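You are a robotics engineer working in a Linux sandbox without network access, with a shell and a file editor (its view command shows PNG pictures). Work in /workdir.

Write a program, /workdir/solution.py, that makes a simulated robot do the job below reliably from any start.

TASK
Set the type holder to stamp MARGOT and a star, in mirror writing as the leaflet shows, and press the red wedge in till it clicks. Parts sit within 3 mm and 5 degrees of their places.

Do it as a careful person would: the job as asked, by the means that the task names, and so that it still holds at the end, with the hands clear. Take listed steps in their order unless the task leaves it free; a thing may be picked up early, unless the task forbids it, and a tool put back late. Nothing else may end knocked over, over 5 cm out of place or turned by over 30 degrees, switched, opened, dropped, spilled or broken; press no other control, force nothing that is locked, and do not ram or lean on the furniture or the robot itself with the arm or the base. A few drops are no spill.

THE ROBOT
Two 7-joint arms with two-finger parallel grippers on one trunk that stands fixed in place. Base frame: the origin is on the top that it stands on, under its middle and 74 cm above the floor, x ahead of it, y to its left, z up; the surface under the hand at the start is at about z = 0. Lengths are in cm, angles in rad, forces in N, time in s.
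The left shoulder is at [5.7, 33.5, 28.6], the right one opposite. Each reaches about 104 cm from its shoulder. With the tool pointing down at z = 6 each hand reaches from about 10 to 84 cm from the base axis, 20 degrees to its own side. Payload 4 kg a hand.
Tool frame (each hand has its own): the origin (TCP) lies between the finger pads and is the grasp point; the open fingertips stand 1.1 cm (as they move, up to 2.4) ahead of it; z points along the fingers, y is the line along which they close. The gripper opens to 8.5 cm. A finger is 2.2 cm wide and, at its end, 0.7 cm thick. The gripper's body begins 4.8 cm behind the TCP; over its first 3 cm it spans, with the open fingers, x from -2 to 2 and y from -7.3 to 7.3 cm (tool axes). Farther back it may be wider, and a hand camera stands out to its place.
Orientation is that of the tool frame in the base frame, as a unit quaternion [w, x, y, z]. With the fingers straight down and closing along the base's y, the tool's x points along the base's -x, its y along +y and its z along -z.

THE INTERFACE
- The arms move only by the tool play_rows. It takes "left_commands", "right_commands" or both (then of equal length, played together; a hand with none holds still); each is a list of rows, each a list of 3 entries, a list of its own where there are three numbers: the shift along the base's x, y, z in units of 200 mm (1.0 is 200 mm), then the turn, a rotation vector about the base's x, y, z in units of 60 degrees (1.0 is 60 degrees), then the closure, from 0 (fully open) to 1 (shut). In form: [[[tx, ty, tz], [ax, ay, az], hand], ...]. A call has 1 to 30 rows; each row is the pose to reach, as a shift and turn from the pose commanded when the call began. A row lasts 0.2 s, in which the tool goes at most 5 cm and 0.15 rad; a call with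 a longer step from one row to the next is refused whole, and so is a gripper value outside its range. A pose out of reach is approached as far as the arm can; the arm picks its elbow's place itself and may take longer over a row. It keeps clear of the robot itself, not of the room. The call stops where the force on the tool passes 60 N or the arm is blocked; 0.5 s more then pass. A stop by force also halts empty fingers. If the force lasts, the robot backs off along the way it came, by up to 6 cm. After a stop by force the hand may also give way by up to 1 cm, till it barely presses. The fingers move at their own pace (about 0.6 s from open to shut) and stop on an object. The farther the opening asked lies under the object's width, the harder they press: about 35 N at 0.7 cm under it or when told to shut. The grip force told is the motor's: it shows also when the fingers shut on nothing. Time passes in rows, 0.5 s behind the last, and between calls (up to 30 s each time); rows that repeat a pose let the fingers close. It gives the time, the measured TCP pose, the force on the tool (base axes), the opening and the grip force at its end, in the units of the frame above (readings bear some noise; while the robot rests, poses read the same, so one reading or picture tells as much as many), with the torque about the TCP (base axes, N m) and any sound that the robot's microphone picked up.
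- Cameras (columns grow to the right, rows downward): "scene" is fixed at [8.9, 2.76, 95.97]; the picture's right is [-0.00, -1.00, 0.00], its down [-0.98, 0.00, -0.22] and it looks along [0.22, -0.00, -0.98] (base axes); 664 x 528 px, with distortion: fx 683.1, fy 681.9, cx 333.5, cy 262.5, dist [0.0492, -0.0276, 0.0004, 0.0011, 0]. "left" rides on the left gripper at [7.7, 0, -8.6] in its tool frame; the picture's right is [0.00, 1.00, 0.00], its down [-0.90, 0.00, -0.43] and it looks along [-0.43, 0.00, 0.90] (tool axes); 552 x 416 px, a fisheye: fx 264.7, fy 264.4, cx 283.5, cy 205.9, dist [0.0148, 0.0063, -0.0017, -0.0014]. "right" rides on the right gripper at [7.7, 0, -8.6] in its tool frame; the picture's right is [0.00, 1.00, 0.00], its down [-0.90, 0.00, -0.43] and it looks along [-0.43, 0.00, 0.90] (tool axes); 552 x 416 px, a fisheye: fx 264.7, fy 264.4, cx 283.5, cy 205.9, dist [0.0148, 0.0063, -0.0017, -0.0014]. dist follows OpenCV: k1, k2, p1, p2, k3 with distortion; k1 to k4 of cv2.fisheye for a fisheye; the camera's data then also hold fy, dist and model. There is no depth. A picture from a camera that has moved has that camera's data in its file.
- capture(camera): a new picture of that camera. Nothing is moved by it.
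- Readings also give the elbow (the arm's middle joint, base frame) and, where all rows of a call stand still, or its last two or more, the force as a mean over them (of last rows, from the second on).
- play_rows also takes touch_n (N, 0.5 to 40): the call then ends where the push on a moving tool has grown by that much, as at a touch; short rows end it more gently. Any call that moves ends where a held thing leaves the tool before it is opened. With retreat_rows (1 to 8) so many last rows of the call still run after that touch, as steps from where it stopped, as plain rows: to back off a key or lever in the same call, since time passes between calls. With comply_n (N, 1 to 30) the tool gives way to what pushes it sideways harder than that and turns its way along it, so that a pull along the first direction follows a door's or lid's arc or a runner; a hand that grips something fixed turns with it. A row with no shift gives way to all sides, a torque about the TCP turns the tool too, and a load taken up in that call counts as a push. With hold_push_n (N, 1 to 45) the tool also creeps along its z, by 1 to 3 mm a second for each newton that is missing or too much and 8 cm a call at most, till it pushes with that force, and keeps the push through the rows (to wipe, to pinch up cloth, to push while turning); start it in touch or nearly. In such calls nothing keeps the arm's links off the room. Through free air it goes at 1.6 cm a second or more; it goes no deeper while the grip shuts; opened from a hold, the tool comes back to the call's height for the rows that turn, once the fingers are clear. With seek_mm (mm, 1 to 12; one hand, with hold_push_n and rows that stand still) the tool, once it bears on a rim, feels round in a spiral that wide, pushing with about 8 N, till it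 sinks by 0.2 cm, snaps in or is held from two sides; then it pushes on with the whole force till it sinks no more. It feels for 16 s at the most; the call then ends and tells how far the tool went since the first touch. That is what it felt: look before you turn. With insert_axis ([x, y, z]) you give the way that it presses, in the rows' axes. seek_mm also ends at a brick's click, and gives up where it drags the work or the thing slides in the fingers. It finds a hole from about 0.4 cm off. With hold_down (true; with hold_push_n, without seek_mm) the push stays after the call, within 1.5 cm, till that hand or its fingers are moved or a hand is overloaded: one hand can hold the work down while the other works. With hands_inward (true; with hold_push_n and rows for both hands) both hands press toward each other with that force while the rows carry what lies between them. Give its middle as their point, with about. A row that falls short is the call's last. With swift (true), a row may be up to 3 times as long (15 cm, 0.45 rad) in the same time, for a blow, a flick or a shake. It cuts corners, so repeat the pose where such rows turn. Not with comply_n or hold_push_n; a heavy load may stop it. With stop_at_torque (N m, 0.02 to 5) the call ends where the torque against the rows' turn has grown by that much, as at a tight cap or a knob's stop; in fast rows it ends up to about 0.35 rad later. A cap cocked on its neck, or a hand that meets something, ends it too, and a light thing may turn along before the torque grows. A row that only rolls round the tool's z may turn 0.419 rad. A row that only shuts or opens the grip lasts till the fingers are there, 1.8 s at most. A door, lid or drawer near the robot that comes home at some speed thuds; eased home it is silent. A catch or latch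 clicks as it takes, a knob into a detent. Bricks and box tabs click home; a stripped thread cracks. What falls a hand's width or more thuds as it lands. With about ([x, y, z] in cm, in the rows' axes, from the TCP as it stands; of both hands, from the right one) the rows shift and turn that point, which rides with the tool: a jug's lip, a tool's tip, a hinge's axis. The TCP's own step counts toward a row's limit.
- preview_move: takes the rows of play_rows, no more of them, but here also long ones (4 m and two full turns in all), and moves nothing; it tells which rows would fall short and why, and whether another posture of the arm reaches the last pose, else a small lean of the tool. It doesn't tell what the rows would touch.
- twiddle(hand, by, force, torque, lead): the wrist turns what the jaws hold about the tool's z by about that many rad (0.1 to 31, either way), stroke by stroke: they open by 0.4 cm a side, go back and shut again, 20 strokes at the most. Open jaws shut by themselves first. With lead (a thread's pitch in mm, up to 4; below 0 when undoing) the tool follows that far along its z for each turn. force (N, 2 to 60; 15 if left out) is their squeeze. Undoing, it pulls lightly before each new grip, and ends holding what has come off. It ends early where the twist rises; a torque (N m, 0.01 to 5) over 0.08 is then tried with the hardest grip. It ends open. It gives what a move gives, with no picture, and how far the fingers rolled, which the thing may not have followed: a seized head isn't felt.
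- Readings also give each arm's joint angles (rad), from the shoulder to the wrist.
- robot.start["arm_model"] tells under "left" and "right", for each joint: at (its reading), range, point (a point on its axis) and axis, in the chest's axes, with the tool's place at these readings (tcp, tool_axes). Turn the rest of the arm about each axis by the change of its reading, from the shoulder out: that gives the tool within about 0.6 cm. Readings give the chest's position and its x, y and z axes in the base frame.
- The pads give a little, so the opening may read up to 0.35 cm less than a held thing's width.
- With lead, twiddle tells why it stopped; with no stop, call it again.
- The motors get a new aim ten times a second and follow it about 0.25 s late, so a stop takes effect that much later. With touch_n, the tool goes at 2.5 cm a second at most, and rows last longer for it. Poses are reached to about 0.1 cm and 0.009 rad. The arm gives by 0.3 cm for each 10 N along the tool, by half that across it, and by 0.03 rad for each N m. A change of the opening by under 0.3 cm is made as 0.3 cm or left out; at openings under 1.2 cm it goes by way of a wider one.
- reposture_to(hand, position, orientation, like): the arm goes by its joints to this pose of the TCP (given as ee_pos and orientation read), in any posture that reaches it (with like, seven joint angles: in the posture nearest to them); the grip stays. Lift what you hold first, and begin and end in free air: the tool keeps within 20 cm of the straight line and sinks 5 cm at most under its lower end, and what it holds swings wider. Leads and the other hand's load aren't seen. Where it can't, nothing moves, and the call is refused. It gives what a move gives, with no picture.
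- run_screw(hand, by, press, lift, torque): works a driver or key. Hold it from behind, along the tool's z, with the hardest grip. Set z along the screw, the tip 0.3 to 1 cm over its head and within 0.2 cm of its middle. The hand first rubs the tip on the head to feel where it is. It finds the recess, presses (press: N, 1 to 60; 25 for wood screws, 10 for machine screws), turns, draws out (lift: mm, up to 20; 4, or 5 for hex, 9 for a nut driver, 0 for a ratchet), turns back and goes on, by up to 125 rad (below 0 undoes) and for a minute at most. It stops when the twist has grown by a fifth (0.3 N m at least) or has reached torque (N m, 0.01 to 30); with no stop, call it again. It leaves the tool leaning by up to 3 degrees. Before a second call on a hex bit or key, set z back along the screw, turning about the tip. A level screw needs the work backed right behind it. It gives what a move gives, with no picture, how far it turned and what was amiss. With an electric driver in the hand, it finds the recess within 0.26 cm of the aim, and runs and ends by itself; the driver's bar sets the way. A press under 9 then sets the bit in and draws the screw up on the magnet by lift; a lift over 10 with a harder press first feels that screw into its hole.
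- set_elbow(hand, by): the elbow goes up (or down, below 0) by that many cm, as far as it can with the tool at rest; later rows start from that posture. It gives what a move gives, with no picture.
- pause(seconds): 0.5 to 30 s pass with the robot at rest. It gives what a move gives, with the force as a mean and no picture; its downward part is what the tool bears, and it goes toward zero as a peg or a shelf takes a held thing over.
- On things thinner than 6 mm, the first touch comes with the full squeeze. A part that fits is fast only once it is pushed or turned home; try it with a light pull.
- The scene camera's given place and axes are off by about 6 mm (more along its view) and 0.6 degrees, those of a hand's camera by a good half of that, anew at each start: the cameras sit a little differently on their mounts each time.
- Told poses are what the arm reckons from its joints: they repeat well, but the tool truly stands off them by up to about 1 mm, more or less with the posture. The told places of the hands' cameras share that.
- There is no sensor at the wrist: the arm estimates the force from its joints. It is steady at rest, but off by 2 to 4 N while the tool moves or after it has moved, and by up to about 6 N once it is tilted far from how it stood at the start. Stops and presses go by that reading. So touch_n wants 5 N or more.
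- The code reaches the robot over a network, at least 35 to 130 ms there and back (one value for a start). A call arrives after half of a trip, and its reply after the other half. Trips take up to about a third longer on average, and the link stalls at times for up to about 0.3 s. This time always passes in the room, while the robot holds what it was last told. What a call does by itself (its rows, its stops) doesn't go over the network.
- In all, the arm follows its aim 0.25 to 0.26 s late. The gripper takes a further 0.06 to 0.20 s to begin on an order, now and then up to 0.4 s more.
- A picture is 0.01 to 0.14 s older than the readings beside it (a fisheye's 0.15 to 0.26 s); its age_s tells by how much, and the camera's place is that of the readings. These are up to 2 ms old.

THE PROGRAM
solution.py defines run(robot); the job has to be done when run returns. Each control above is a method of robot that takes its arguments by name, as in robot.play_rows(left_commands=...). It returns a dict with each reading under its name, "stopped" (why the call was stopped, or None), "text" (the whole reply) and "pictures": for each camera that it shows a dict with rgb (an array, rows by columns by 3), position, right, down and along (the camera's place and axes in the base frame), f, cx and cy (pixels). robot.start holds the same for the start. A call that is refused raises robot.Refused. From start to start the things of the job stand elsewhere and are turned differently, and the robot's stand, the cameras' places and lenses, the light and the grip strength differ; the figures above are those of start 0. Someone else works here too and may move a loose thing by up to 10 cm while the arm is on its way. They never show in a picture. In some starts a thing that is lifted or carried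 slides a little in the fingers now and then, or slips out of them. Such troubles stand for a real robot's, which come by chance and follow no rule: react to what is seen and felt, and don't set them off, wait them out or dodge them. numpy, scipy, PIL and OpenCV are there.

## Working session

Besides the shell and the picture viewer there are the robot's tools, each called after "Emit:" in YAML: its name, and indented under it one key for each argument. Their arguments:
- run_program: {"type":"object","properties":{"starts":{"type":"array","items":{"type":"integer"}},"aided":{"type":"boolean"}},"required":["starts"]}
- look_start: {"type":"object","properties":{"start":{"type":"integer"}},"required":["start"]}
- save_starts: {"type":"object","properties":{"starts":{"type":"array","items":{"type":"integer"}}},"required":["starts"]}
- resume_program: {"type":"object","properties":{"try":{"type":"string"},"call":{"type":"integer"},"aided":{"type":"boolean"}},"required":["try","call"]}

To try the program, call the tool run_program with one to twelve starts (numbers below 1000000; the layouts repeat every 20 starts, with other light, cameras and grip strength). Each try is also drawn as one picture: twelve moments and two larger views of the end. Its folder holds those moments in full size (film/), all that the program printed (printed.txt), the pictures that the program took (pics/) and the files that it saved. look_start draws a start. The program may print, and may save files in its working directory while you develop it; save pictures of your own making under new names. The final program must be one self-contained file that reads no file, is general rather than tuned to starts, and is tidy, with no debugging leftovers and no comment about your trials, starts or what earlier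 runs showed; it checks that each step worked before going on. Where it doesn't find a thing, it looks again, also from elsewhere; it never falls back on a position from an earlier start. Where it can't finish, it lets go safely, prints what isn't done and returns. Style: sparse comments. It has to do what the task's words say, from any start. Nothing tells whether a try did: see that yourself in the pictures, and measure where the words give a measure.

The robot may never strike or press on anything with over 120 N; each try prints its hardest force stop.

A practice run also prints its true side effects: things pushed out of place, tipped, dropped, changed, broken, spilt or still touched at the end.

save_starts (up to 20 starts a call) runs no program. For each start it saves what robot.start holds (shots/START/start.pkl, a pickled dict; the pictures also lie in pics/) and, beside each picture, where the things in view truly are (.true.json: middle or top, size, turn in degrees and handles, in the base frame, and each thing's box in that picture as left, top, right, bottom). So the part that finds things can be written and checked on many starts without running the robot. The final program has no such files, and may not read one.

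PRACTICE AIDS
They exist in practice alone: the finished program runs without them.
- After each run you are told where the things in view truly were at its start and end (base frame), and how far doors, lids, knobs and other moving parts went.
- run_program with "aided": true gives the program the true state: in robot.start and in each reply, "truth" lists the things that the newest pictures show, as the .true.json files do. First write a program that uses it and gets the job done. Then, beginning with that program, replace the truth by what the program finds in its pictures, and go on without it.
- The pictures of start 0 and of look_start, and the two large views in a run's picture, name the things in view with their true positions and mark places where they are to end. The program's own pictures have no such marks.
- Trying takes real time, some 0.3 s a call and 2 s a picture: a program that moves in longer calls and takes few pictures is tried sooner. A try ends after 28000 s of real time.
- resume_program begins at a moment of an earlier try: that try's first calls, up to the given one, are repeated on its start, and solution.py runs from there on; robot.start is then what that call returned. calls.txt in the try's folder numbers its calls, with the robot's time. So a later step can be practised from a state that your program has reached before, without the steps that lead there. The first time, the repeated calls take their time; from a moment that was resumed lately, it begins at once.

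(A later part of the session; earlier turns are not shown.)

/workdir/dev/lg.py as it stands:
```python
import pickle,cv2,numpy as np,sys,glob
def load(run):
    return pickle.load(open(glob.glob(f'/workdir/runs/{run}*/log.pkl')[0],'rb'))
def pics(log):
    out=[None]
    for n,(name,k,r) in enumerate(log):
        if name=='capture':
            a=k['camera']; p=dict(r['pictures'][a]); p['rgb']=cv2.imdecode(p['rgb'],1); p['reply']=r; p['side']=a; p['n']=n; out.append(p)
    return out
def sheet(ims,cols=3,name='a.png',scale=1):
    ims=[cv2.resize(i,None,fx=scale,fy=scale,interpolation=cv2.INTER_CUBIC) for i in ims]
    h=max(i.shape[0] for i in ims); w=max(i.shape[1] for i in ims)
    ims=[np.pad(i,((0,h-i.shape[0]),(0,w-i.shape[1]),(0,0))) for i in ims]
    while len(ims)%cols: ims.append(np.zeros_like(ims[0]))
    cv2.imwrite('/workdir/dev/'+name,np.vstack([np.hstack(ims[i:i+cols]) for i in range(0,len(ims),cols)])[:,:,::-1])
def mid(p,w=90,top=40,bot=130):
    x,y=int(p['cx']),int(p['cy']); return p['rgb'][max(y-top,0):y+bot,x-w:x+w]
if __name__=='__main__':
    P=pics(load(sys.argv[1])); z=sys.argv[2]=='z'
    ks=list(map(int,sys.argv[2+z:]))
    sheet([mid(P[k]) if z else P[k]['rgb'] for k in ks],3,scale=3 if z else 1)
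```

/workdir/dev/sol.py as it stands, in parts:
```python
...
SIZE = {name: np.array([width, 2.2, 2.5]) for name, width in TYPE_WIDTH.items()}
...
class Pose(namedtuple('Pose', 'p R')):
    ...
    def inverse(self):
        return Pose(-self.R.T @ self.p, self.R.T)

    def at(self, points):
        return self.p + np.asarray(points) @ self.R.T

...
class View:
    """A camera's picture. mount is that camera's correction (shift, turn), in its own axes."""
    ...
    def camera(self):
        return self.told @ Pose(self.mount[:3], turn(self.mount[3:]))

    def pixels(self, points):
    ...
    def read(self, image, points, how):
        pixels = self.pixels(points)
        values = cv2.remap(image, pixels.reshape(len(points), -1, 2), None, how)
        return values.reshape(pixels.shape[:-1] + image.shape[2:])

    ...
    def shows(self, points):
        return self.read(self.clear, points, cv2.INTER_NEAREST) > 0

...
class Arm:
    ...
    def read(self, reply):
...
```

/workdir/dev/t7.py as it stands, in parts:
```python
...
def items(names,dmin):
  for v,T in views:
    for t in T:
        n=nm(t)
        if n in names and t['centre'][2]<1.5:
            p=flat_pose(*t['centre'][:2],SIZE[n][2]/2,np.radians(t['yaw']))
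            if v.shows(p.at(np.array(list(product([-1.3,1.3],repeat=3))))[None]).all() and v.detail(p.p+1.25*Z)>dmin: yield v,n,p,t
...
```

```bash
cd /workdir/runs; for r in 014_*; do echo == $r; grep -E " study | inspect .*wedge" $r/printed.txt | cut -c1-200 | head -8; done
```

```text
== 014_start100
  254s [165-166] p32 inspect left wedge@[ 28.02 -26.31   0.7 ]/126 lying r4.00 -> .  truth wedge d[0.02 0.19 0.  ] yaw -51.0 tilt 90 
  254s [164-166] p32 study wedge@[ 28.08 -26.37   0.7 ]/-51 lying r4.00 -> None  truth wedge d[0.08 0.13 0.  ] yaw -51.0 tilt 90 
  265s [168-169] p33 inspect left wedge@[ 28.17 -26.37   0.7 ]/-51 lying r4.00 -> .  truth wedge d[0.17 0.13 0.  ] yaw -51.0 tilt 90 
  286s [179-180] p34 inspect left wedge@[ 28.24 -26.24   1.1 ]/40 r4.21 -> .  truth wedge d[0.14 0.16 0.  ] yaw 40.0 tilt 0 
  286s [178-180] p34 study wedge@[ 28.24 -26.24   1.1 ]/40 r4.21 -> None  truth wedge d[0.14 0.16 0.  ] yaw 40.0 tilt 0 
  291s [181-182] p35 inspect left wedge@[ 28.2  -26.25   1.1 ]/41 r4.21 -> .  truth wedge d[0.1  0.15 0.  ] yaw 40.0 tilt 0 
== 014_start101
  268s [174-175] p33 inspect right wedge@[ 18.8  -14.63   0.7 ]/122 lying r4.45 -> .  truth wedge d[ 0.1  -0.03  0.  ] yaw 121.0 tilt 90 
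  268s [173-175] p33 study wedge@[ 18.82 -14.65   0.7 ]/-57 lying r4.45 -> None  truth wedge d[ 0.12 -0.05  0.  ] yaw 121.0 tilt 90 
  272s [176-177] p34 inspect right wedge@[ 18.83 -14.63   0.7 ]/-60 lying r4.45 -> .  truth wedge d[ 0.13 -0.03  0.  ] yaw 121.0 tilt 90 
  295s [188-189] p35 inspect right wedge@[ 18.92 -14.64   1.1 ]/167 r4.24 -> .  truth wedge d[0.12 0.06 0.  ] yaw -12.0 tilt 180 
  295s [187-189] p35 study wedge@[ 18.92 -14.64   1.1 ]/167 r4.24 -> None  truth wedge d[0.12 0.06 0.  ] yaw -12.0 tilt 180 
  306s [193-194] p36 inspect left wedge@[ 19.01 -14.77   1.1 ]/168 r4.24 -> .  truth wedge d[ 0.21 -0.07  0.  ] yaw -12.0 tilt 180 
== 014_start102
== 014_start103
  387s [219-220] p38 inspect right wedge@[ 17.32 -30.59   0.7 ]/53 lying r4.05 -> .  truth wedge d[0.02 0.01 0.  ] yaw 53.0 tilt 90 
  387s [217-220] p38 study wedge@[ 17.33 -30.59   0.7 ]/53 lying r4.05 -> None  truth wedge d[0.03 0.01 0.  ] yaw 53.0 tilt 90 
  404s [223-224] p39 inspect left wedge@[ 17.33 -30.59   0.7 ]/53 lying r4.05 -> None  truth wedge d[2.13 6.01 0.  ] yaw 51.0 tilt 90 
  428s [229-230] p41 inspect right wedge@[ 15.24 -36.55   0.7 ]/52 lying r3.65 -> .  truth wedge d[0.04 0.05 0.  ] yaw 51.0 tilt 90 
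  428s [227-230] p41 study wedge@[ 15.24 -36.55   0.7 ]/52 lying r3.65 -> None  truth wedge d[0.04 0.05 0.  ] yaw 51.0 tilt 90 
  433s [231-232] p42 inspect right wedge@[ 15.24 -36.55   0.7 ]/52 lying r3.65 -> None  truth wedge d[0.04 0.05 0.  ] yaw 51.0 tilt 90 
  439s [235-236] p44 inspect right wedge@[ 15.23 -36.52   0.7 ]/52 lying r3.39 -> .  truth wedge d[0.03 0.08 0.  ] yaw 51.0 tilt 90 
  439s [234-236] p44 study wedge@[ 15.23 -36.52   0.7 ]/52 lying r3.39 -> None  truth wedge d[0.03 0.08 0.  ] yaw 51.0 tilt 90 
== 014_start104
  394s [226-227] p38 inspect right wedge@[  4.13 -21.78   0.7 ]/53 lying r5.30 -> None  truth wedge d[0.03 0.12 0.  ] yaw 53.0 tilt 90 
  394s [225-227] p38 study wedge@[  4.13 -21.78   0.7 ]/53 lying r5.30 -> None  truth wedge d[0.03 0.12 0.  ] yaw 53.0 tilt 90 
  402s [229-230] p39 inspect left wedge@[32.09 45.96  1.1 ]/39 r4.39 -> None  truth red leather ring d[-0.91 -0.54  0.6 ] yaw -90.0 tilt 0 
  402s [227-230] p39 study wedge@[32.09 45.96  1.1 ]/39 r4.39 -> None  truth red leather ring d[-0.91 -0.54  0.6 ] yaw -90.0 tilt 0 
  574s [302-303] p67 inspect right wedge@[  3.79 -21.7    0.7 ]/57 lying r5.03 -> None  truth wedge d[-0.31  0.2   0.  ] yaw 53.0 tilt 90 
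  574s [300-303] p67 study wedge@[  3.79 -21.7    0.7 ]/57 lying r5.03 -> None  truth wedge d[-0.31  0.2   0.  ] yaw 53.0 tilt 90 
  579s [306-307] p69 inspect right wedge@[  4.07 -21.82   0.7 ]/53 lying r3.39 -> .  truth wedge d[-0.03  0.08  0.  ] yaw 53.0 tilt 90 
  579s [305-307] p69 study wedge@[  4.07 -21.82   0.7 ]/53 lying r3.39 -> None  truth wedge d[-0.03  0.08  0.  ] yaw 53.0 tilt 90 
== 014_start105
== 014_start106
  395s [230-231] p40 inspect left wedge@[23.5  11.43  0.7 ]/145 lying r4.18 -> .  truth wedge d[-0.1   0.03  0.  ] yaw -33.0 tilt 90 
  395s [229-231] p40 study wedge@[23.56 11.4   0.7 ]/-33 lying r4.18 -> None  truth wedge d[-0.04 -0.    0.  ] yaw -33.0 tilt 90 
  401s [232-233] p41 inspect left wedge@[23.6  11.46  0.7 ]/-32 lying r4.18 -> .  truth wedge d[-0.    0.06  0.  ] yaw -33.0 tilt 90 
  427s [244-245] p42 inspect left wedge@[23.6  11.44  0.7 ]/13 lying r4.42 -> .  truth wedge d[0.   0.14 0.  ] yaw 13.0 tilt 90 
  427s [243-245] p42 study wedge@[23.6  11.44  0.7 ]/13 lying r4.42 -> None  truth wedge d[0.   0.14 0.  ] yaw 13.0 tilt 90 
  432s [246-247] p43 inspect left wedge@[23.67 11.39  0.7 ]/14 lying r4.42 -> .  truth wedge d[0.07 0.09 0.  ] yaw 13.0 tilt 90 
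  459s [259-260] p44 inspect left wedge@[23.76 11.41  1.1 ]/102 r4.08 -> .  truth wedge d[0.16 0.11 0.  ] yaw -79.0 tilt 0 
  459s [257-260] p44 study wedge@[23.77 11.41  1.1 ]/102 r4.08 -> None  truth wedge d[0.17 0.11 0.  ] yaw -79.0 tilt 0 
== 014_start107
== 014_start108
  361s [216-217] p37 inspect left wedge@[ 10.24 -23.82   0.7 ]/57 lying r3.56 -> .  truth wedge d[-0.06  0.08  0.  ] yaw -123.0 tilt 90 
  361s [213-217] p37 study wedge@[ 10.21 -23.85   0.7 ]/-123 lying r3.56 -> None  truth wedge d[-0.09  0.05  0.  ] yaw -123.0 tilt 90 
  370s [219-220] p38 inspect left wedge@[ 10.08 -23.86   0.7 ]/-123 lying r3.56 -> .  truth wedge d[-0.22  0.04  0.  ] yaw -123.0 tilt 90 
  396s [231-232] p39 inspect left wedge@[ 20.   -24.07   1.1 ]/55 r4.38 -> .  truth wedge d[-0.1   0.03  0.  ] yaw 55.0 tilt 0 
  396s [230-232] p39 study wedge@[ 20.   -24.08   1.1 ]/55 r4.38 -> None  truth wedge d[-0.1   0.02  0.  ] yaw 55.0 tilt 0 
  414s [236-237] p40 inspect left wedge@[ 19.95 -24.04   1.1 ]/55 r4.38 -> .  truth wedge d[-0.15  0.06  0.  ] yaw 55.0 tilt 0 
== 014_start109
  316s [168-169] p31 inspect right wedge@[42.19  9.95  0.7 ]/147 lying r5.07 -> .  truth wedge d[-0.01 -0.05  0.  ] yaw 146.0 tilt 90 
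  316s [166-169] p31 study wedge@[42.19  9.95  0.7 ]/147 lying r5.07 -> None  truth wedge d[-0.01 -0.05  0.  ] yaw 146.0 tilt 90 
  323s [170-171] p32 inspect right wedge@[42.25  9.89  0.7 ]/145 lying r5.07 -> .  truth wedge d[ 0.05 -0.11  0.  ] yaw 146.0 tilt 90 
  337s [181-182] p33 inspect right wedge@[35.11  8.92  0.7 ]/146 lying r5.14 -> .  truth wedge d[ 0.11 -0.18  0.  ] yaw 147.0 tilt 90 
  337s [180-182] p33 study wedge@[35.11  8.93  0.7 ]/146 lying r5.14 -> None  truth wedge d[ 0.11 -0.17  0.  ] yaw 147.0 tilt 90 
  342s [183-184] p34 inspect right wedge@[35.11  8.93  0.7 ]/146 lying r5.14 -> None  truth wedge d[ 0.11 -0.17  0.  ] yaw 147.0 tilt 90 
  348s [187-188] p36 inspect right wedge@[35.05  8.99  0.7 ]/146 lying r4.99 -> .  truth wedge d[ 0.05 -0.11  0.  ] yaw 147.0 tilt 90 
  348s [186-188] p36 study wedge@[35.05  8.99  0.7 ]/146 lying r4.99 -> None  truth wedge d[ 0.05 -0.11  0.  ] yaw 147.0 tilt 90 
== 014_start111
== 014_start114
  318s [196-197] p35 inspect left wedge@[20.64 -1.64  0.7 ]/90 lying r4.17 -> .  truth wedge d[-0.06  0.06  0.  ] yaw 90.0 tilt 90 
  318s [194-197] p35 study wedge@[20.64 -1.64  0.7 ]/90 lying r4.17 -> None  truth wedge d[-0.06  0.06  0.  ] yaw 90.0 tilt 90 
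  322s [198-199] p36 inspect left wedge@[20.67 -1.64  0.7 ]/89 lying r4.17 -> .  truth wedge d[-0.03  0.06  0.  ] yaw 90.0 tilt 90 
  336s [209-210] p37 inspect left wedge@[20.07 -2.92  0.7 ]/90 lying r5.15 -> .  truth wedge d[-0.03  0.08  0.  ] yaw 90.0 tilt 90 
  336s [208-210] p37 study wedge@[20.08 -2.92  0.7 ]/90 lying r5.15 -> None  truth wedge d[-0.02  0.08  0.  ] yaw 90.0 tilt 90 
  342s [211-212] p38 inspect left wedge@[20.09 -2.91  0.7 ]/91 lying r5.15 -> .  truth wedge d[-0.01  0.09  0.  ] yaw 90.0 tilt 90 
  375s [227-228] p39 inspect left wedge@[20.08 12.17  1.1 ]/2 r4.06 -> .  truth wedge d[-0.02  0.17  0.  ] yaw -178.0 tilt 0 
  375s [224-228] p39 study wedge@[20.08 12.17  1.1 ]/2 r4.06 -> None  truth wedge d[-0.02  0.17  0.  ] yaw -178.0 tilt 0 
```

```bash
cd /workdir/dev; cat > ds.py <<'EOF'
import glob,os,pickle
from lg import *
from sol import *
def nm(t):
    n=t['name'].replace('letter ','').replace(' type','').replace('blank ','').replace('locking ','').replace('type ','')
    return n.upper() if len(n)==1 else n
def allpics(pattern):
    for d in sorted(glob.glob(f'/workdir/runs/{pattern}')):
        if os.path.exists(d+'/log.pkl'):
            r=os.path.basename(d)
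            for i,p in enumerate(pics(load(r+'/..' if False else r))):
                if p: yield r,i,p
def view(p,mount=None):
    return View(p,np.zeros(6) if mount is None else mount,[])
def crop(v,point,half,out=180):
    c=v.pixels(np.array([point]))[0]; d=np.linalg.norm(v.camera.p-point); h=half*v.picture['f']/d; s=out/(2*h)
    M=np.array([[s,0,out/2-s*c[0]],[0,s,out/2-s*c[1]]])
    return cv2.warpAffine(v.picture['rgb'],M,(out,out),flags=cv2.INTER_CUBIC),M
def label(im,text):
    im=np.ascontiguousarray(im); cv2.putText(im,text,(2,11),cv2.FONT_HERSHEY_SIMPLEX,.38,(255,255,0),1); return im
EOF
sed -i "s#glob.glob(f'/workdir/runs/{run}\*/log.pkl')\[0\]#sorted(glob.glob(f'/workdir/runs/{run}*/log.pkl'),key=len)[0]#" lg.py
cat > t13.py <<'EOF'
from ds import *
ims=[]
for r,i,p in allpics('01[34]_*'):
    for t in p['reply'].get('truth') or []:
        if nm(t)=='wedge':
            v=view(p); c=np.array(t['centre']); d=np.linalg.norm(v.camera.p-c)
            if d<19.5 and v.shows(c[None,None])[0,0] and c[2]<1.5:
                ims.append(label(crop(v,c,2.6,200)[0],f'{r[-3:]} p{i} d{d:.0f} t{t["tilt"]}'))
print(len(ims))
sheet(ims[:48],8)
EOF
python3 t13.py
```

```text
154
```

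View /workdir/dev/a.png

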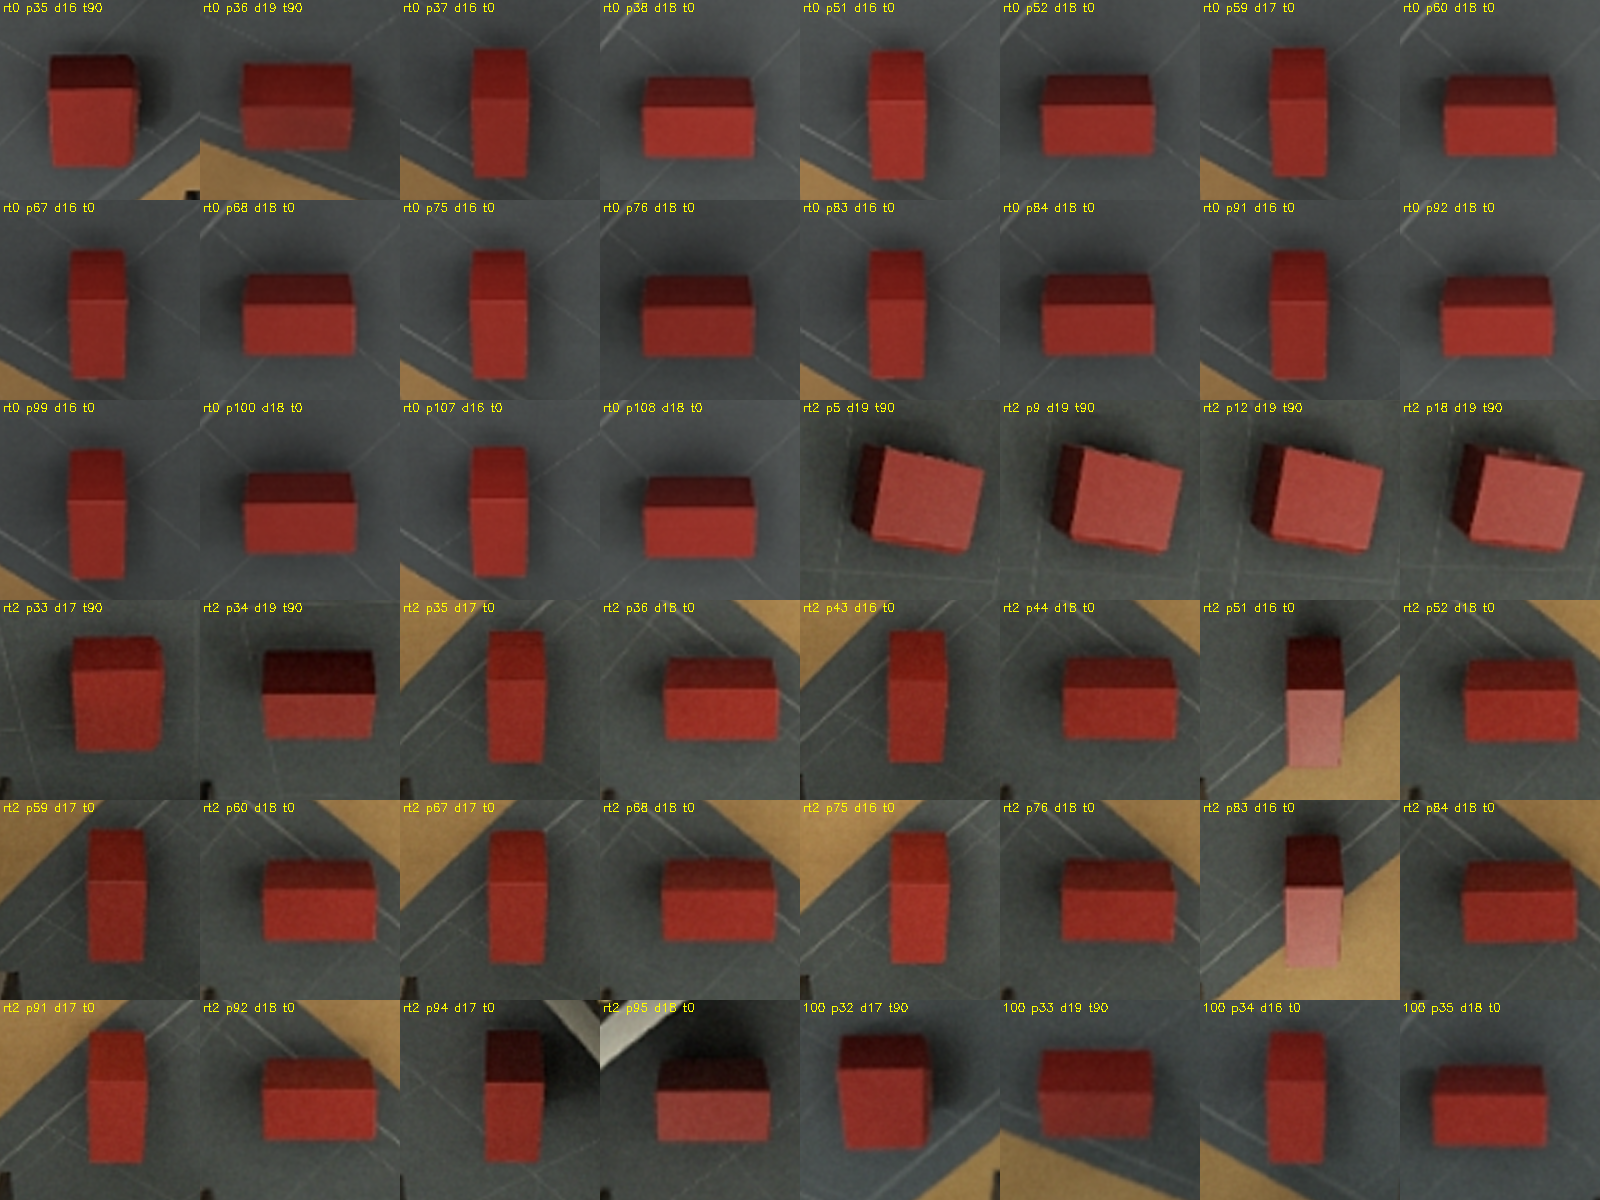

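```bash
cd /workdir/dev; cat > t13.py <<'EOF'
from ds import *
ims=[]
want={'014_start101':[33,34,35,36],'014_start100':[32,33],'014_start104':[38,69],'014_start109':[31,33,34],'013_start2':[5,18,33],'014_start108':[37]}
for r in want:
    P=pics(load(r))
    for i in want[r]:
        p=P[i]
        for t in p['reply'].get('truth') or []:
            if nm(t)=='wedge':
                v=view(p); c=np.array(t['centre']); d=np.linalg.norm(v.camera.p-c)
                im,M=crop(v,c,2.3,320)
                y=np.radians(t['yaw']); e=v.pixels(np.array([c+2*np.array([np.cos(y),np.sin(y),0])]))[0]; e=M@np.r_[e,1]
                im=label(im,f'{r[-3:]} p{i} d{d:.0f} t{t["tilt"]}')
                if t['tilt']==90: cv2.circle(im,tuple(np.clip(e,4,315).astype(int).tolist()),4,(0,255,0),-1)
                ims.append(im)
sheet(ims,5)
EOF
python3 t13.py
```

```text
(no output)
```

View /workdir/dev/a.png

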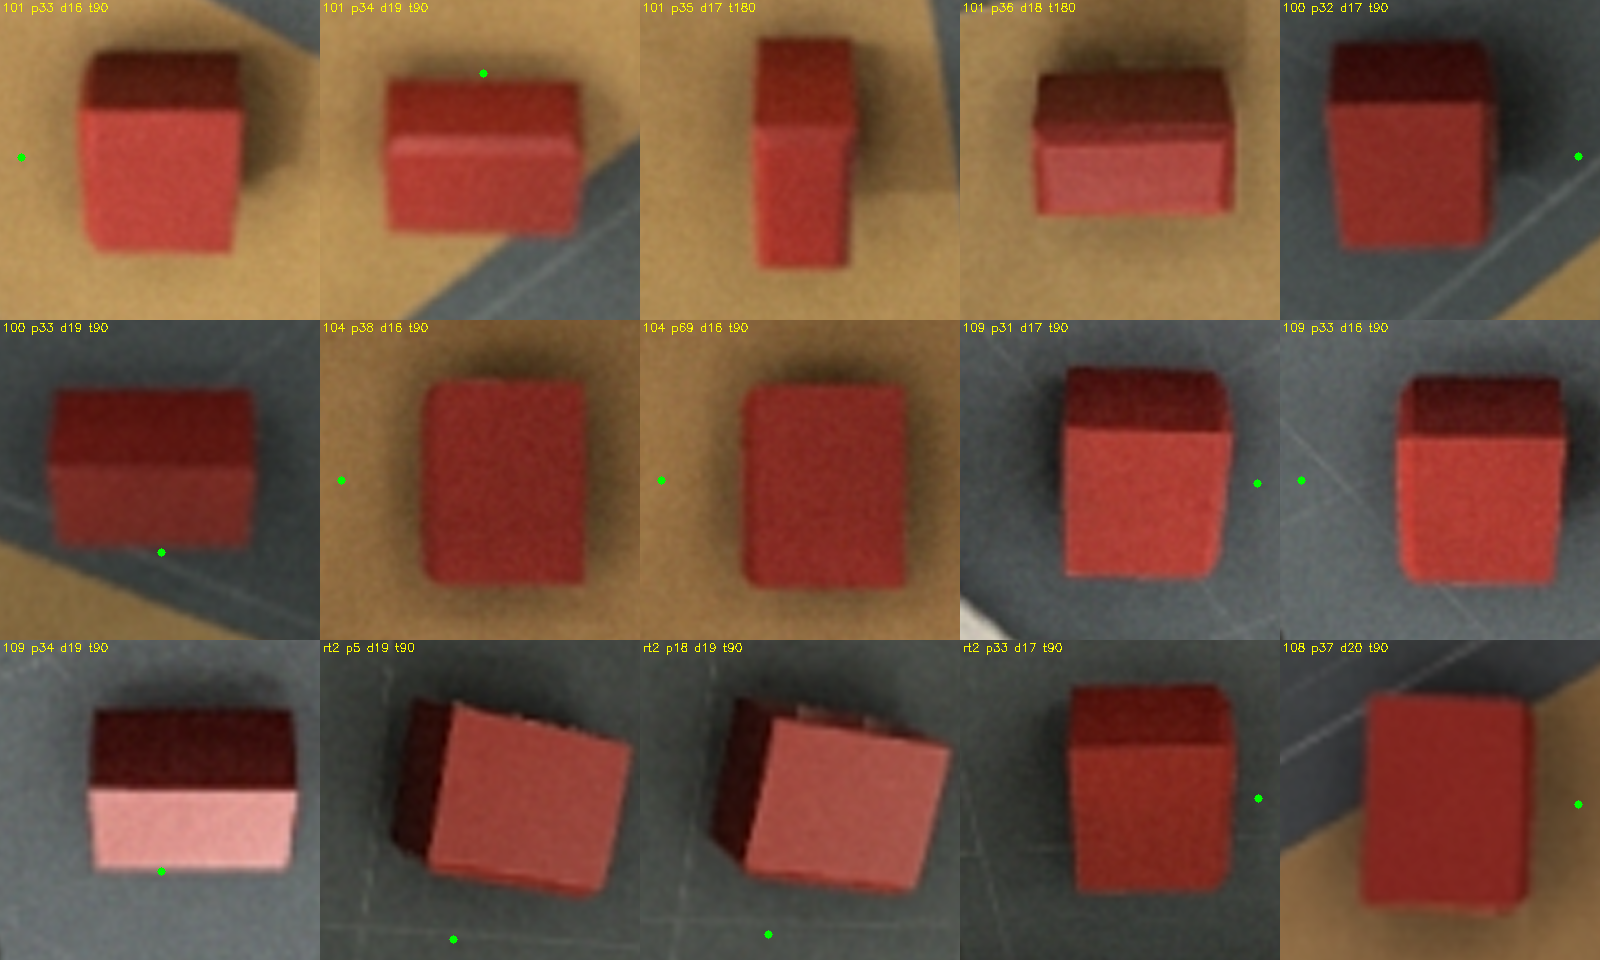

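```bash
cd /workdir/runs; for r in 100 101 104 114 106 108; do echo == $r; tac 014_start$r/printed.txt | awk '/grab.*wedge/{print; exit} {print}' | tac | cut -c1-175 | grep -v -E "reposture|track_holder" | head -24; done
```

```text
== 100
  296s [182-186] p35 grab left wedge@[ 28.2  -26.25   1.1 ]/-139 r4.21 [ 28.2  -26.25   3.72] -> None  
  298s [188-188] p36 measure_held left . wedge [0.   0.   2.62] -> ([ 0.01 -0.07  2.85] [0. 0. 0.])  
  303s [188-191] p36 lower_into left [35.23 -6.53  4.75] 0.70 -> 0.75  
      [195] play_rows left stop=None heard=snap at [35.24, -6.44, 4.52] F [-2.3, 5.5, 18.8] open 2.81 
  309s [191-196] p36 press left -> None  
  311s [198-199] p37 in_place left 9 -> True  holder err [-0.05  0.01] 0.1 spacer(15.06, 0.01, 1.9)-180/0 wedge(16.56, -0.04, 1.9)-180/0 
The row is set and the wedge has clicked.
  315s [199-200] p37 park left -> None  
clock 315 calls 200 pics 37 real 687
== 101
  312s [194-198] p36 grab left wedge@[ 19.01 -14.77   1.1 ]/-12 r4.24 [ 19.01 -14.77   3.72] -> None  
  315s [200-200] p37 measure_held left . wedge [0.   0.   2.62] -> ([-0.33  0.11  2.96] [0. 0. 0.])  
  320s [200-203] p37 lower_into left [34.76 11.65  4.86] 0.70 -> 0.87  
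  323s [206-206] p38 measure_held left . wedge [0.   0.   2.62] -> ([-0.17  0.1   2.83] [0. 0. 0.])  
  331s [206-211] p38 lower_into left [34.75 11.53  4.73] 0.70 -> -0.21  
  337s [211-216] p38 press left -> None  
  340s [218-219] p39 in_place left 9 -> True  holder err [-0.05 -0.17] 0.2 spacer(14.96, 0.02, 1.9)0/0 wedge(16.47, 0.03, 1.9)1/180 
The row is set and the wedge has clicked.
  343s [219-220] p39 park left -> None  
clock 343 calls 220 pics 39 real 719
== 104
  739s [396-400] p82 grab left wedge@[ 28.61 -12.2    1.1 ]/-127 r4.75 [ 28.61 -12.2    3.72] -> None  
  744s [402-402] p83 measure_held left . wedge [-0.   -0.    2.62] -> ([-0.32  0.06  2.71] [0. 0. 0.])  
  752s [402-407] p83 lower_into left [21.51 -4.04  4.61] 0.70 -> 0.08  
      [408] play_rows left stop=None heard=snap at [21.47, -3.98, 4.5] F [-2.8, 3.5, 20.2] open 2.8 
  755s [407-409] p83 press left -> None  
  758s [411-412] p84 in_place left 9 -> True  holder err [0.05 0.11] 0.4 spacer(15.02, 0.08, 1.9)-180/0 wedge(16.44, 0.13, 1.9)-180/0 
The row is set and the wedge has clicked.
  762s [412-413] p84 park left -> None  
clock 762 calls 413 pics 84 real 1344
== 114
  386s [230-234] p40 grab left wedge@[20.09 12.1   1.1 ]/-178 r4.06 [20.09 12.1   3.72] -> None  
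  389s [236-236] p41 measure_held left . wedge [0.   0.   2.62] -> ([-0.16  0.    2.8 ] [0. 0. 0.])  
  396s [236-241] p41 lower_into left [ 26.1  -14.16   4.7 ] 0.70 -> 0.93  
  399s [244-244] p42 measure_held left . wedge [0.   0.   2.62] -> ([-0.06  0.01  2.67] [0. 0. 0.])  
  404s [244-247] p42 lower_into left [ 26.11 -14.04   4.57] 0.70 -> 1.06  
  406s [250-250] p43 measure_held left . wedge [0.   0.   2.62] -> ([-0.04  0.    2.67] [0. 0. 0.])  
  411s [250-253] p43 lower_into left [ 26.15 -14.06   4.57] 0.70 -> 0.91  
  414s [256-256] p44 measure_held left . wedge [0.   0.   2.62] -> ([-0.08 -0.01  2.66] [0. 0. 0.])  
  425s [256-263] p44 lower_into left [ 26.06 -14.05   4.56] 0.70 -> 0.06  
      [264] play_rows left stop=None heard=snap at [26.1, -14.03, 4.51] F [-1.1, 6.9, 19.2] open 2.79 
  428s [263-265] p44 press left -> None  
  431s [267-268] p45 in_place left 9 -> True  holder err [-0.06  0.07] -0.2 spacer(15.05, -0.0, 1.9)0/0 wedge(16.55, -0.0, 1.9)0/0 
The row is set and the wedge has clicked.
  435s [268-269] p45 park left -> None  
clock 435 calls 269 pics 45 real 898
== 106
  469s [262-266] p45 grab left wedge@[23.64 11.42  1.1 ]/-79 r4.08 [23.64 11.42  3.72] -> None  
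  472s [268-268] p46 measure_held left . wedge [0.   0.   2.62] -> ([0.22 0.04 2.48] [0. 0. 0.])  
  480s [268-273] p46 lower_into left [31.47 -9.85  4.38] 0.70 -> 0.22  
      [274] play_rows left stop=None heard=snap at [31.53, -9.89, 4.47] F [-1.0, 3.7, 18.0] open 2.8 
  483s [273-275] p46 press left -> None  
  485s [277-278] p47 in_place left 9 -> True  holder err [0.14 0.03] 0.3 spacer(14.98, 0.09, 1.9)0/0 wedge(16.49, 0.08, 1.9)0/0 
The row is set and the wedge has clicked.
  489s [278-279] p47 park left -> None  
clock 489 calls 279 pics 47 real 920
== 108
  419s [237-241] p40 grab left wedge@[ 19.95 -24.04   1.1 ]/-125 r4.38 [ 19.95 -24.04   3.72] -> None  
  421s [243-243] p41 measure_held left . wedge [0.   0.   2.62] -> ([-0.12 -0.09  3.19] [0. 0. 0.])  
  428s [243-246] p41 lower_into left [24.02 -7.42  5.09] 0.70 -> -0.09  
      [247] play_rows left stop=None heard=snap at [23.99, -7.51, 4.89] F [-3.2, 2.2, 22.3] open 2.79 
  430s [246-248] p41 press left -> None  
  433s [250-251] p42 in_place left 9 -> True  holder err [-0.11 -0.18] 0.3 spacer(14.97, 0.11, 1.9)-180/0 wedge(16.52, 0.14, 1.9)-180/0 
The row is set and the wedge has clicked.
  438s [251-252] p42 park left -> None  
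clock 438 calls 252 pics 42 real 853
```

```bash
cd /workdir/runs; for r in 014_*; do echo == $r; grep -A3 -E "measure_held.*spacer" $r/printed.txt | grep -E "measure_held|lower_into|in_place" | sed -E 's/holder err.*\] [-0-9.]+ //' | cut -c1-150; done
```

```text
== 014_start100
  36s [20-20] p5 measure_held left . spacer [0.65 0.   2.62] -> ([0.53 0.09 2.81] [0. 0. 0.])  
  47s [20-27] p5 lower_into left [35.64  8.08  4.71] 0.70 -> -0.12  
  51s [30-31] p6 in_place left 0 -> True  spacer(0.64, 0.11, 1.9)1/0 
  240s [157-157] p30 measure_held left . spacer [0.65 0.   2.62] -> ([0.58 0.11 2.61] [0. 0. 0.])  
  247s [157-160] p30 lower_into left [35.2  -6.36  4.51] 0.70 -> 0.02  
  251s [163-164] p31 in_place left 8 -> True  M(13.25, 0.05, 2.1)0/0 spacer(15.06, 0.01, 1.9)-180/0 
== 014_start101
  37s [19-19] p5 measure_held left . spacer [0.65 0.   2.62] -> ([-0.49  0.13  2.44] [0. 0. 0.])  
  43s [19-22] p5 lower_into left [32.78 -3.05  4.34] 0.70 -> 0.17  
  47s [25-26] p6 in_place left 0 -> True  spacer(0.62, 0.02, 1.9)-180/0 
  250s [162-162] p31 measure_held right . spacer [ 0.65 -0.    2.62] -> ([-0.19  0.1   2.15] [0. 0. 0.])  
  260s [162-169] p31 lower_into right [34.65 10.95  4.05] 0.70 -> 0.46  
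  265s [172-173] p32 in_place right 8 -> True  M(13.24, 0.08, 2.1)0/0 spacer(14.96, 0.02, 1.9)0/0 
== 014_start102
  65s [24-24] p5 measure_held left . spacer [0.65 0.   2.62] -> ([ 0.57 -0.01  2.68] [0. 0. 0.])  
  71s [24-27] p5 lower_into left [34.98  7.36  4.58] 0.70 -> -0.06  
  76s [30-31] p6 in_place left 0 -> True  spacer(0.65, 0.0, 1.9)-180/0 
== 014_start103
  60s [27-27] p6 measure_held right . spacer [0.65 0.   2.62] -> ([-0.51  0.02  2.43] [0. 0. 0.])  
  68s [27-32] p6 lower_into right [29.5  -9.21  4.33] 0.70 -> 0.21  
  72s [35-36] p7 in_place right 0 -> True  spacer(0.62, 0.02, 1.9)-180/0 
  354s [200-200] p35 measure_held right . spacer [0.65 0.   2.62] -> ([0.07 0.05 2.36] [0. 0. 0.])  
  364s [200-207] p35 lower_into right [31.32  4.47  4.26] 0.70 -> 1.34  
  366s [210-210] p36 measure_held right . spacer [0.65 0.   2.62] -> ([-0.44  0.    2.98] [0. 0. 0.])  
  372s [210-213] p36 lower_into right [31.34  4.86  4.88] 0.70 -> -0.47  
  377s [216-217] p37 in_place right 8 -> True  M(13.24, 0.08, 2.1)0/0 spacer(16.06, 0.07, 1.4)0/90 
== 014_start104
  39s [22-22] p6 measure_held left . spacer [0.65 0.   2.62] -> ([0.53 0.06 2.66] [0. 0. 0.])  
  50s [22-29] p6 lower_into left [ 23.1  -18.29   4.56] 0.70 -> 0.03  
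  54s [32-33] p7 in_place left 0 -> True  spacer(0.63, 0.03, 1.9)-180/0 
  379s [218-218] p36 measure_held right . spacer [0.65 0.   2.62] -> ([-0.54 -0.05  2.38] [0. 0. 0.])  
  385s [218-221] p36 lower_into right [21.52 -4.09  4.28] 0.70 -> 0.17  
  390s [224-225] p37 in_place right 8 -> True  M(13.21, -0.1, 2.1)0/0 spacer(15.02, -0.12, 1.9)179/0 
== 014_start105
  49s [24-24] p6 measure_held right . spacer [0.65 0.   2.62] -> ([0.56 0.05 2.7 ] [0. 0. 0.])  
  57s [24-29] p6 lower_into right [30.   -2.69  4.6 ] 0.70 -> -0.08  
  62s [32-33] p7 in_place right 0 -> True  spacer(0.65, 0.0, 1.9)0/0 
== 014_start106
  63s [28-28] p6 measure_held left . spacer [ 0.65 -0.    2.62] -> ([-0.73  0.06  2.56] [0. 0. 0.])  
  68s [28-31] p6 lower_into left [ 17.7  -10.91   4.46] 0.70 -> 1.06  
  70s [34-34] p7 measure_held left . spacer [ 0.65 -0.    2.62] -> ([-0.41  0.03  2.24] [0. 0. 0.])  
  76s [34-37] p7 lower_into left [ 17.36 -10.97   4.14] 0.70 -> 0.37  
  80s [40-41] p8 in_place left 0 -> True  spacer(0.64, -0.01, 1.9)-180/0 
  375s [216-216] p37 measure_held left . spacer [0.65 0.   2.62] -> ([0.08 0.04 1.65] [0. 0. 0.])  
  380s [216-219] p37 lower_into left [ 31.21 -10.01   3.55] 0.70 -> 0.94  
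  383s [222-222] p38 measure_held left . spacer [0.65 0.   2.62] -> ([0.2  0.05 2.  ] [0. 0. 0.])  
  388s [222-225] p38 lower_into left [ 31.13 -10.     3.9 ] 0.70 -> 0.58  
  393s [228-229] p39 in_place left 8 -> True  M(13.27, 0.01, 2.1)0/0 spacer(14.98, 0.09, 1.9)0/0 
== 014_start107
  47s [20-20] p5 measure_held left . spacer [ 0.65 -0.    2.62] -> ([ 0.52 -0.06  2.75] [0. 0. 0.])  
  58s [20-27] p5 lower_into left [36.46 -1.17  4.65] 0.70 -> -0.11  
  62s [30-31] p6 in_place left 0 -> True  spacer(0.62, 0.03, 1.9)-180/0 
== 014_start108
  44s [21-21] p5 measure_held right . spacer [0.65 0.   2.62] -> ([0.68 0.04 2.78] [0. 0. 0.])  
  54s [21-28] p5 lower_into right [27.81  5.99  4.68] 0.70 -> 0.15  
  58s [31-32] p6 in_place right 0 -> True  spacer(0.66, -0.04, 1.9)-180/0 
  337s [204-204] p35 measure_held left . spacer [0.65 0.   2.62] -> ([-0.01  0.12  2.45] [0. 0. 0.])  
  345s [204-209] p35 lower_into left [24.11 -7.14  4.35] 0.70 -> 0.18  
  349s [212-213] p36 in_place left 8 -> True  M(13.32, 0.05, 2.1)0/0 spacer(15.07, 0.13, 1.9)-180/0 
== 014_start109
  57s [21-21] p5 measure_held right . spacer [0.65 0.   2.62] -> ([0.53 0.01 2.73] [0. 0. 0.])  
  63s [21-24] p5 lower_into right [ 43.77 -35.53   4.63] 0.70 -> -0.10  
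  68s [27-28] p6 in_place right 0 -> True  spacer(0.53, 0.02, 1.9)0/0 
  293s [155-155] p29 measure_held right . spacer [ 0.65 -0.    2.62] -> ([-0.44  0.06  2.34] [0. 0. 0.])  
  304s [155-162] p29 lower_into right [ 57.42 -31.22   4.24] 0.70 -> 0.25  
  308s [165-166] p30 in_place right 8 -> True  M(13.31, -0.08, 2.1)0/0 spacer(15.11, -0.04, 1.9)-180/0 
== 014_start111
  66s [30-30] p8 measure_held right . spacer [0.65 0.   2.62] -> ([-0.88 -0.01  3.  ] [0. 0. 0.])  
  75s [30-35] p8 lower_into right [22.29  2.52  4.9 ] 0.70 -> -0.42  
  79s [38-39] p9 in_place right 0 -> True  spacer(0.95, -0.0, 1.9)-180/0 
== 014_start114
  43s [20-20] p5 measure_held left . spacer [ 0.65 -0.    2.62] -> ([0.55 0.03 2.7 ] [0. 0. 0.])  
  50s [20-23] p5 lower_into left [26.1   0.64  4.6 ] 0.70 -> -0.08  
  54s [26-27] p6 in_place left 0 -> True  spacer(0.65, 0.0, 1.9)-180/0 
  294s [183-183] p33 measure_held left . spacer [ 0.65 -0.    2.62] -> ([0.62 0.   2.65] [0. 0. 0.])  
  305s [183-190] p33 lower_into left [ 26.06 -13.84   4.55] 0.70 -> -0.06  
  309s [193-194] p34 in_place left 8 -> True  M(13.25, -0.0, 2.1)0/0 spacer(15.05, -0.0, 1.9)0/0 
```

```bash
cd /workdir/dev; cat > t14.py <<'EOF'
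from ds import *
ims=[]
want={'014_start100':[5,30,36],'014_start101':[5,31,37,38],'014_start103':[35,36],'014_start106':[6,37,46],'014_start108':[35,41],'014_start111':[8],'014_start114':[41,44],'014_start104':[83]}
for r in want:
    P=pics(load(r))
    for i in want[r]:
        p=P[i]; a=p['side']; R=p['reply']; w,x,y,z=R[a+'_orientation']; H=Pose(np.array(R[a+'_ee_pos']),Rotation.from_quat([x,y,z,w]).as_matrix())
        v=view(p); im,M=crop(v,H.at([0,0,2.6]),3.2,266)
        t=min((t for t in R['truth'] if nm(t) in SIZE),key=lambda t:np.linalg.norm(np.array(t['centre'])-H.at([0,0,2.6])))
        L=H.inverse().at(t['centre'])
        ims.append(label(im,f'{r[-3:]} p{i} {nm(t)} {L.round(2)} t{t["tilt"]}'))
sheet(ims,6)
EOF
python3 t14.py
```

```text
Traceback (most recent call last):
  File "/workdir/dev/t14.py", line 7, in <module>
    p=P[i]; a=p['side']; R=p['reply']; w,x,y,z=R[a+'_orientation']; H=Pose(np.array(R[a+'_ee_pos']),Rotation.from_quat([x,y,z,w]).as_matrix())
                                               ~^^^^^^^^^^^^^^^^^^
KeyError: 'left_orientation'
```

View /workdir/dev/a.png

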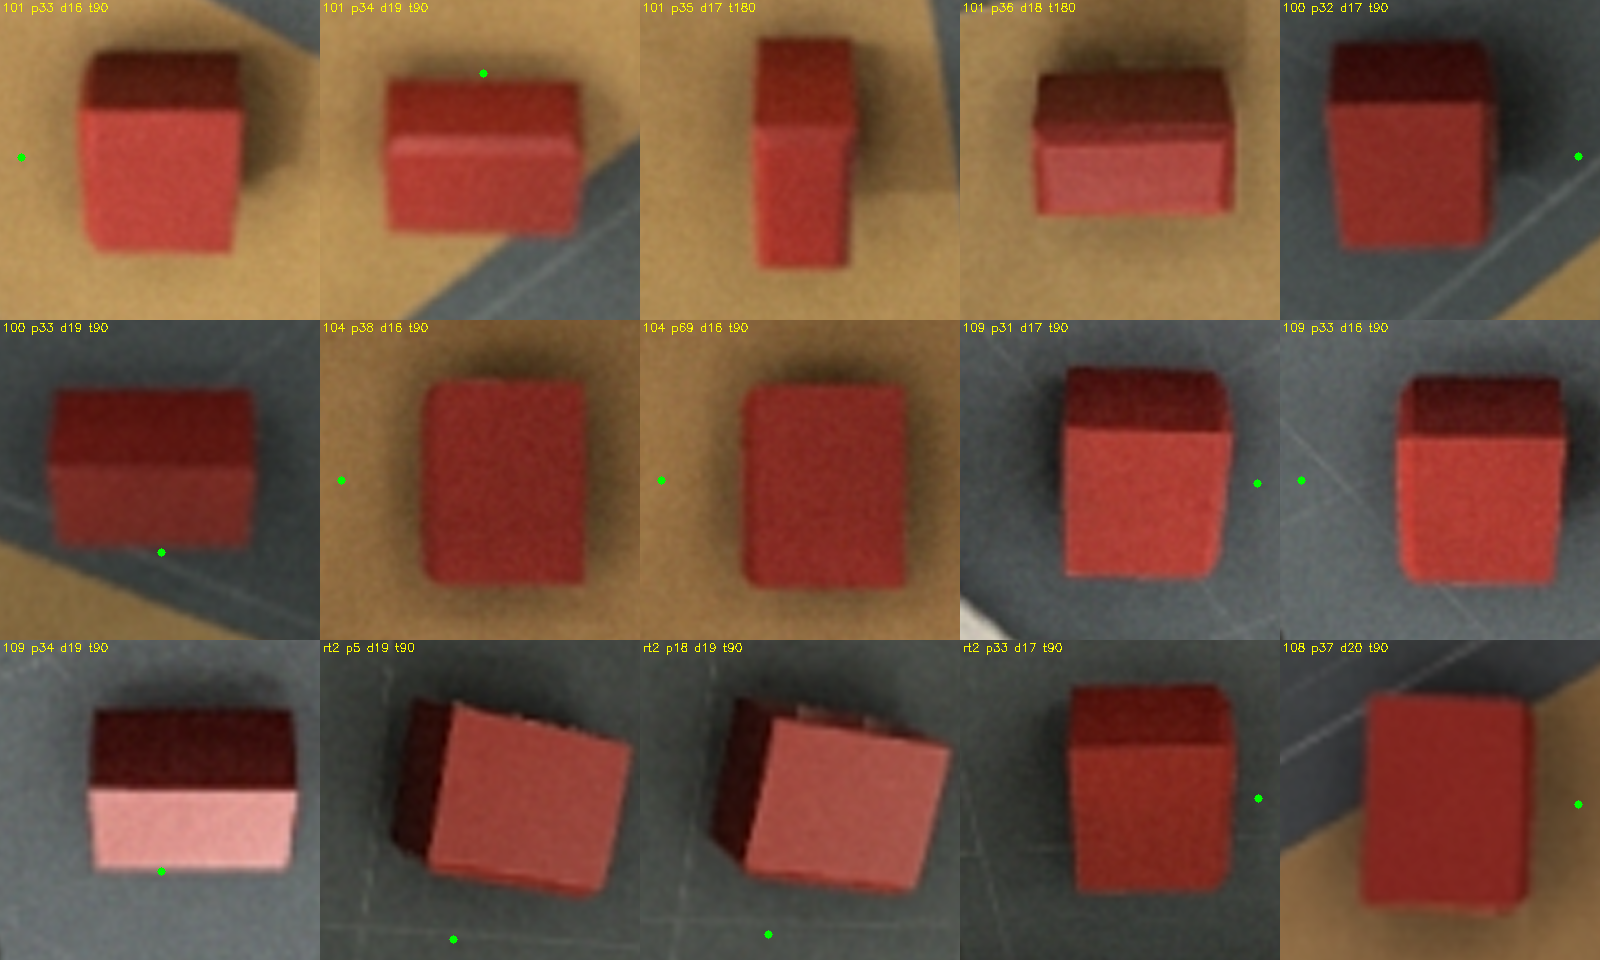

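```bash
cd /workdir/dev; python3 - <<'EOF'
import re
s=open('lg.py').read()
s=s.replace("    out=[None]\n","    out=[None]; last={}\n").replace("        if name=='capture':\n","        if isinstance(r,dict): last={**last,**{a:b for a,b in r.items() if a.startswith(('left_','right_'))}}\n        if name=='capture':\n").replace("p['reply']=r;","p['reply']={**last,**r};")
open('lg.py','w').write(s)
EOF
cat >> ds.py <<'EOF'
def hand(p):
    a=p['side']; R=p['reply']; w,x,y,z=R[a+'_orientation']; return Pose(np.array(R[a+'_ee_pos']),Rotation.from_quat([x,y,z,w]).as_matrix())
EOF
python3 t14.py
```

```text
(no output)
```

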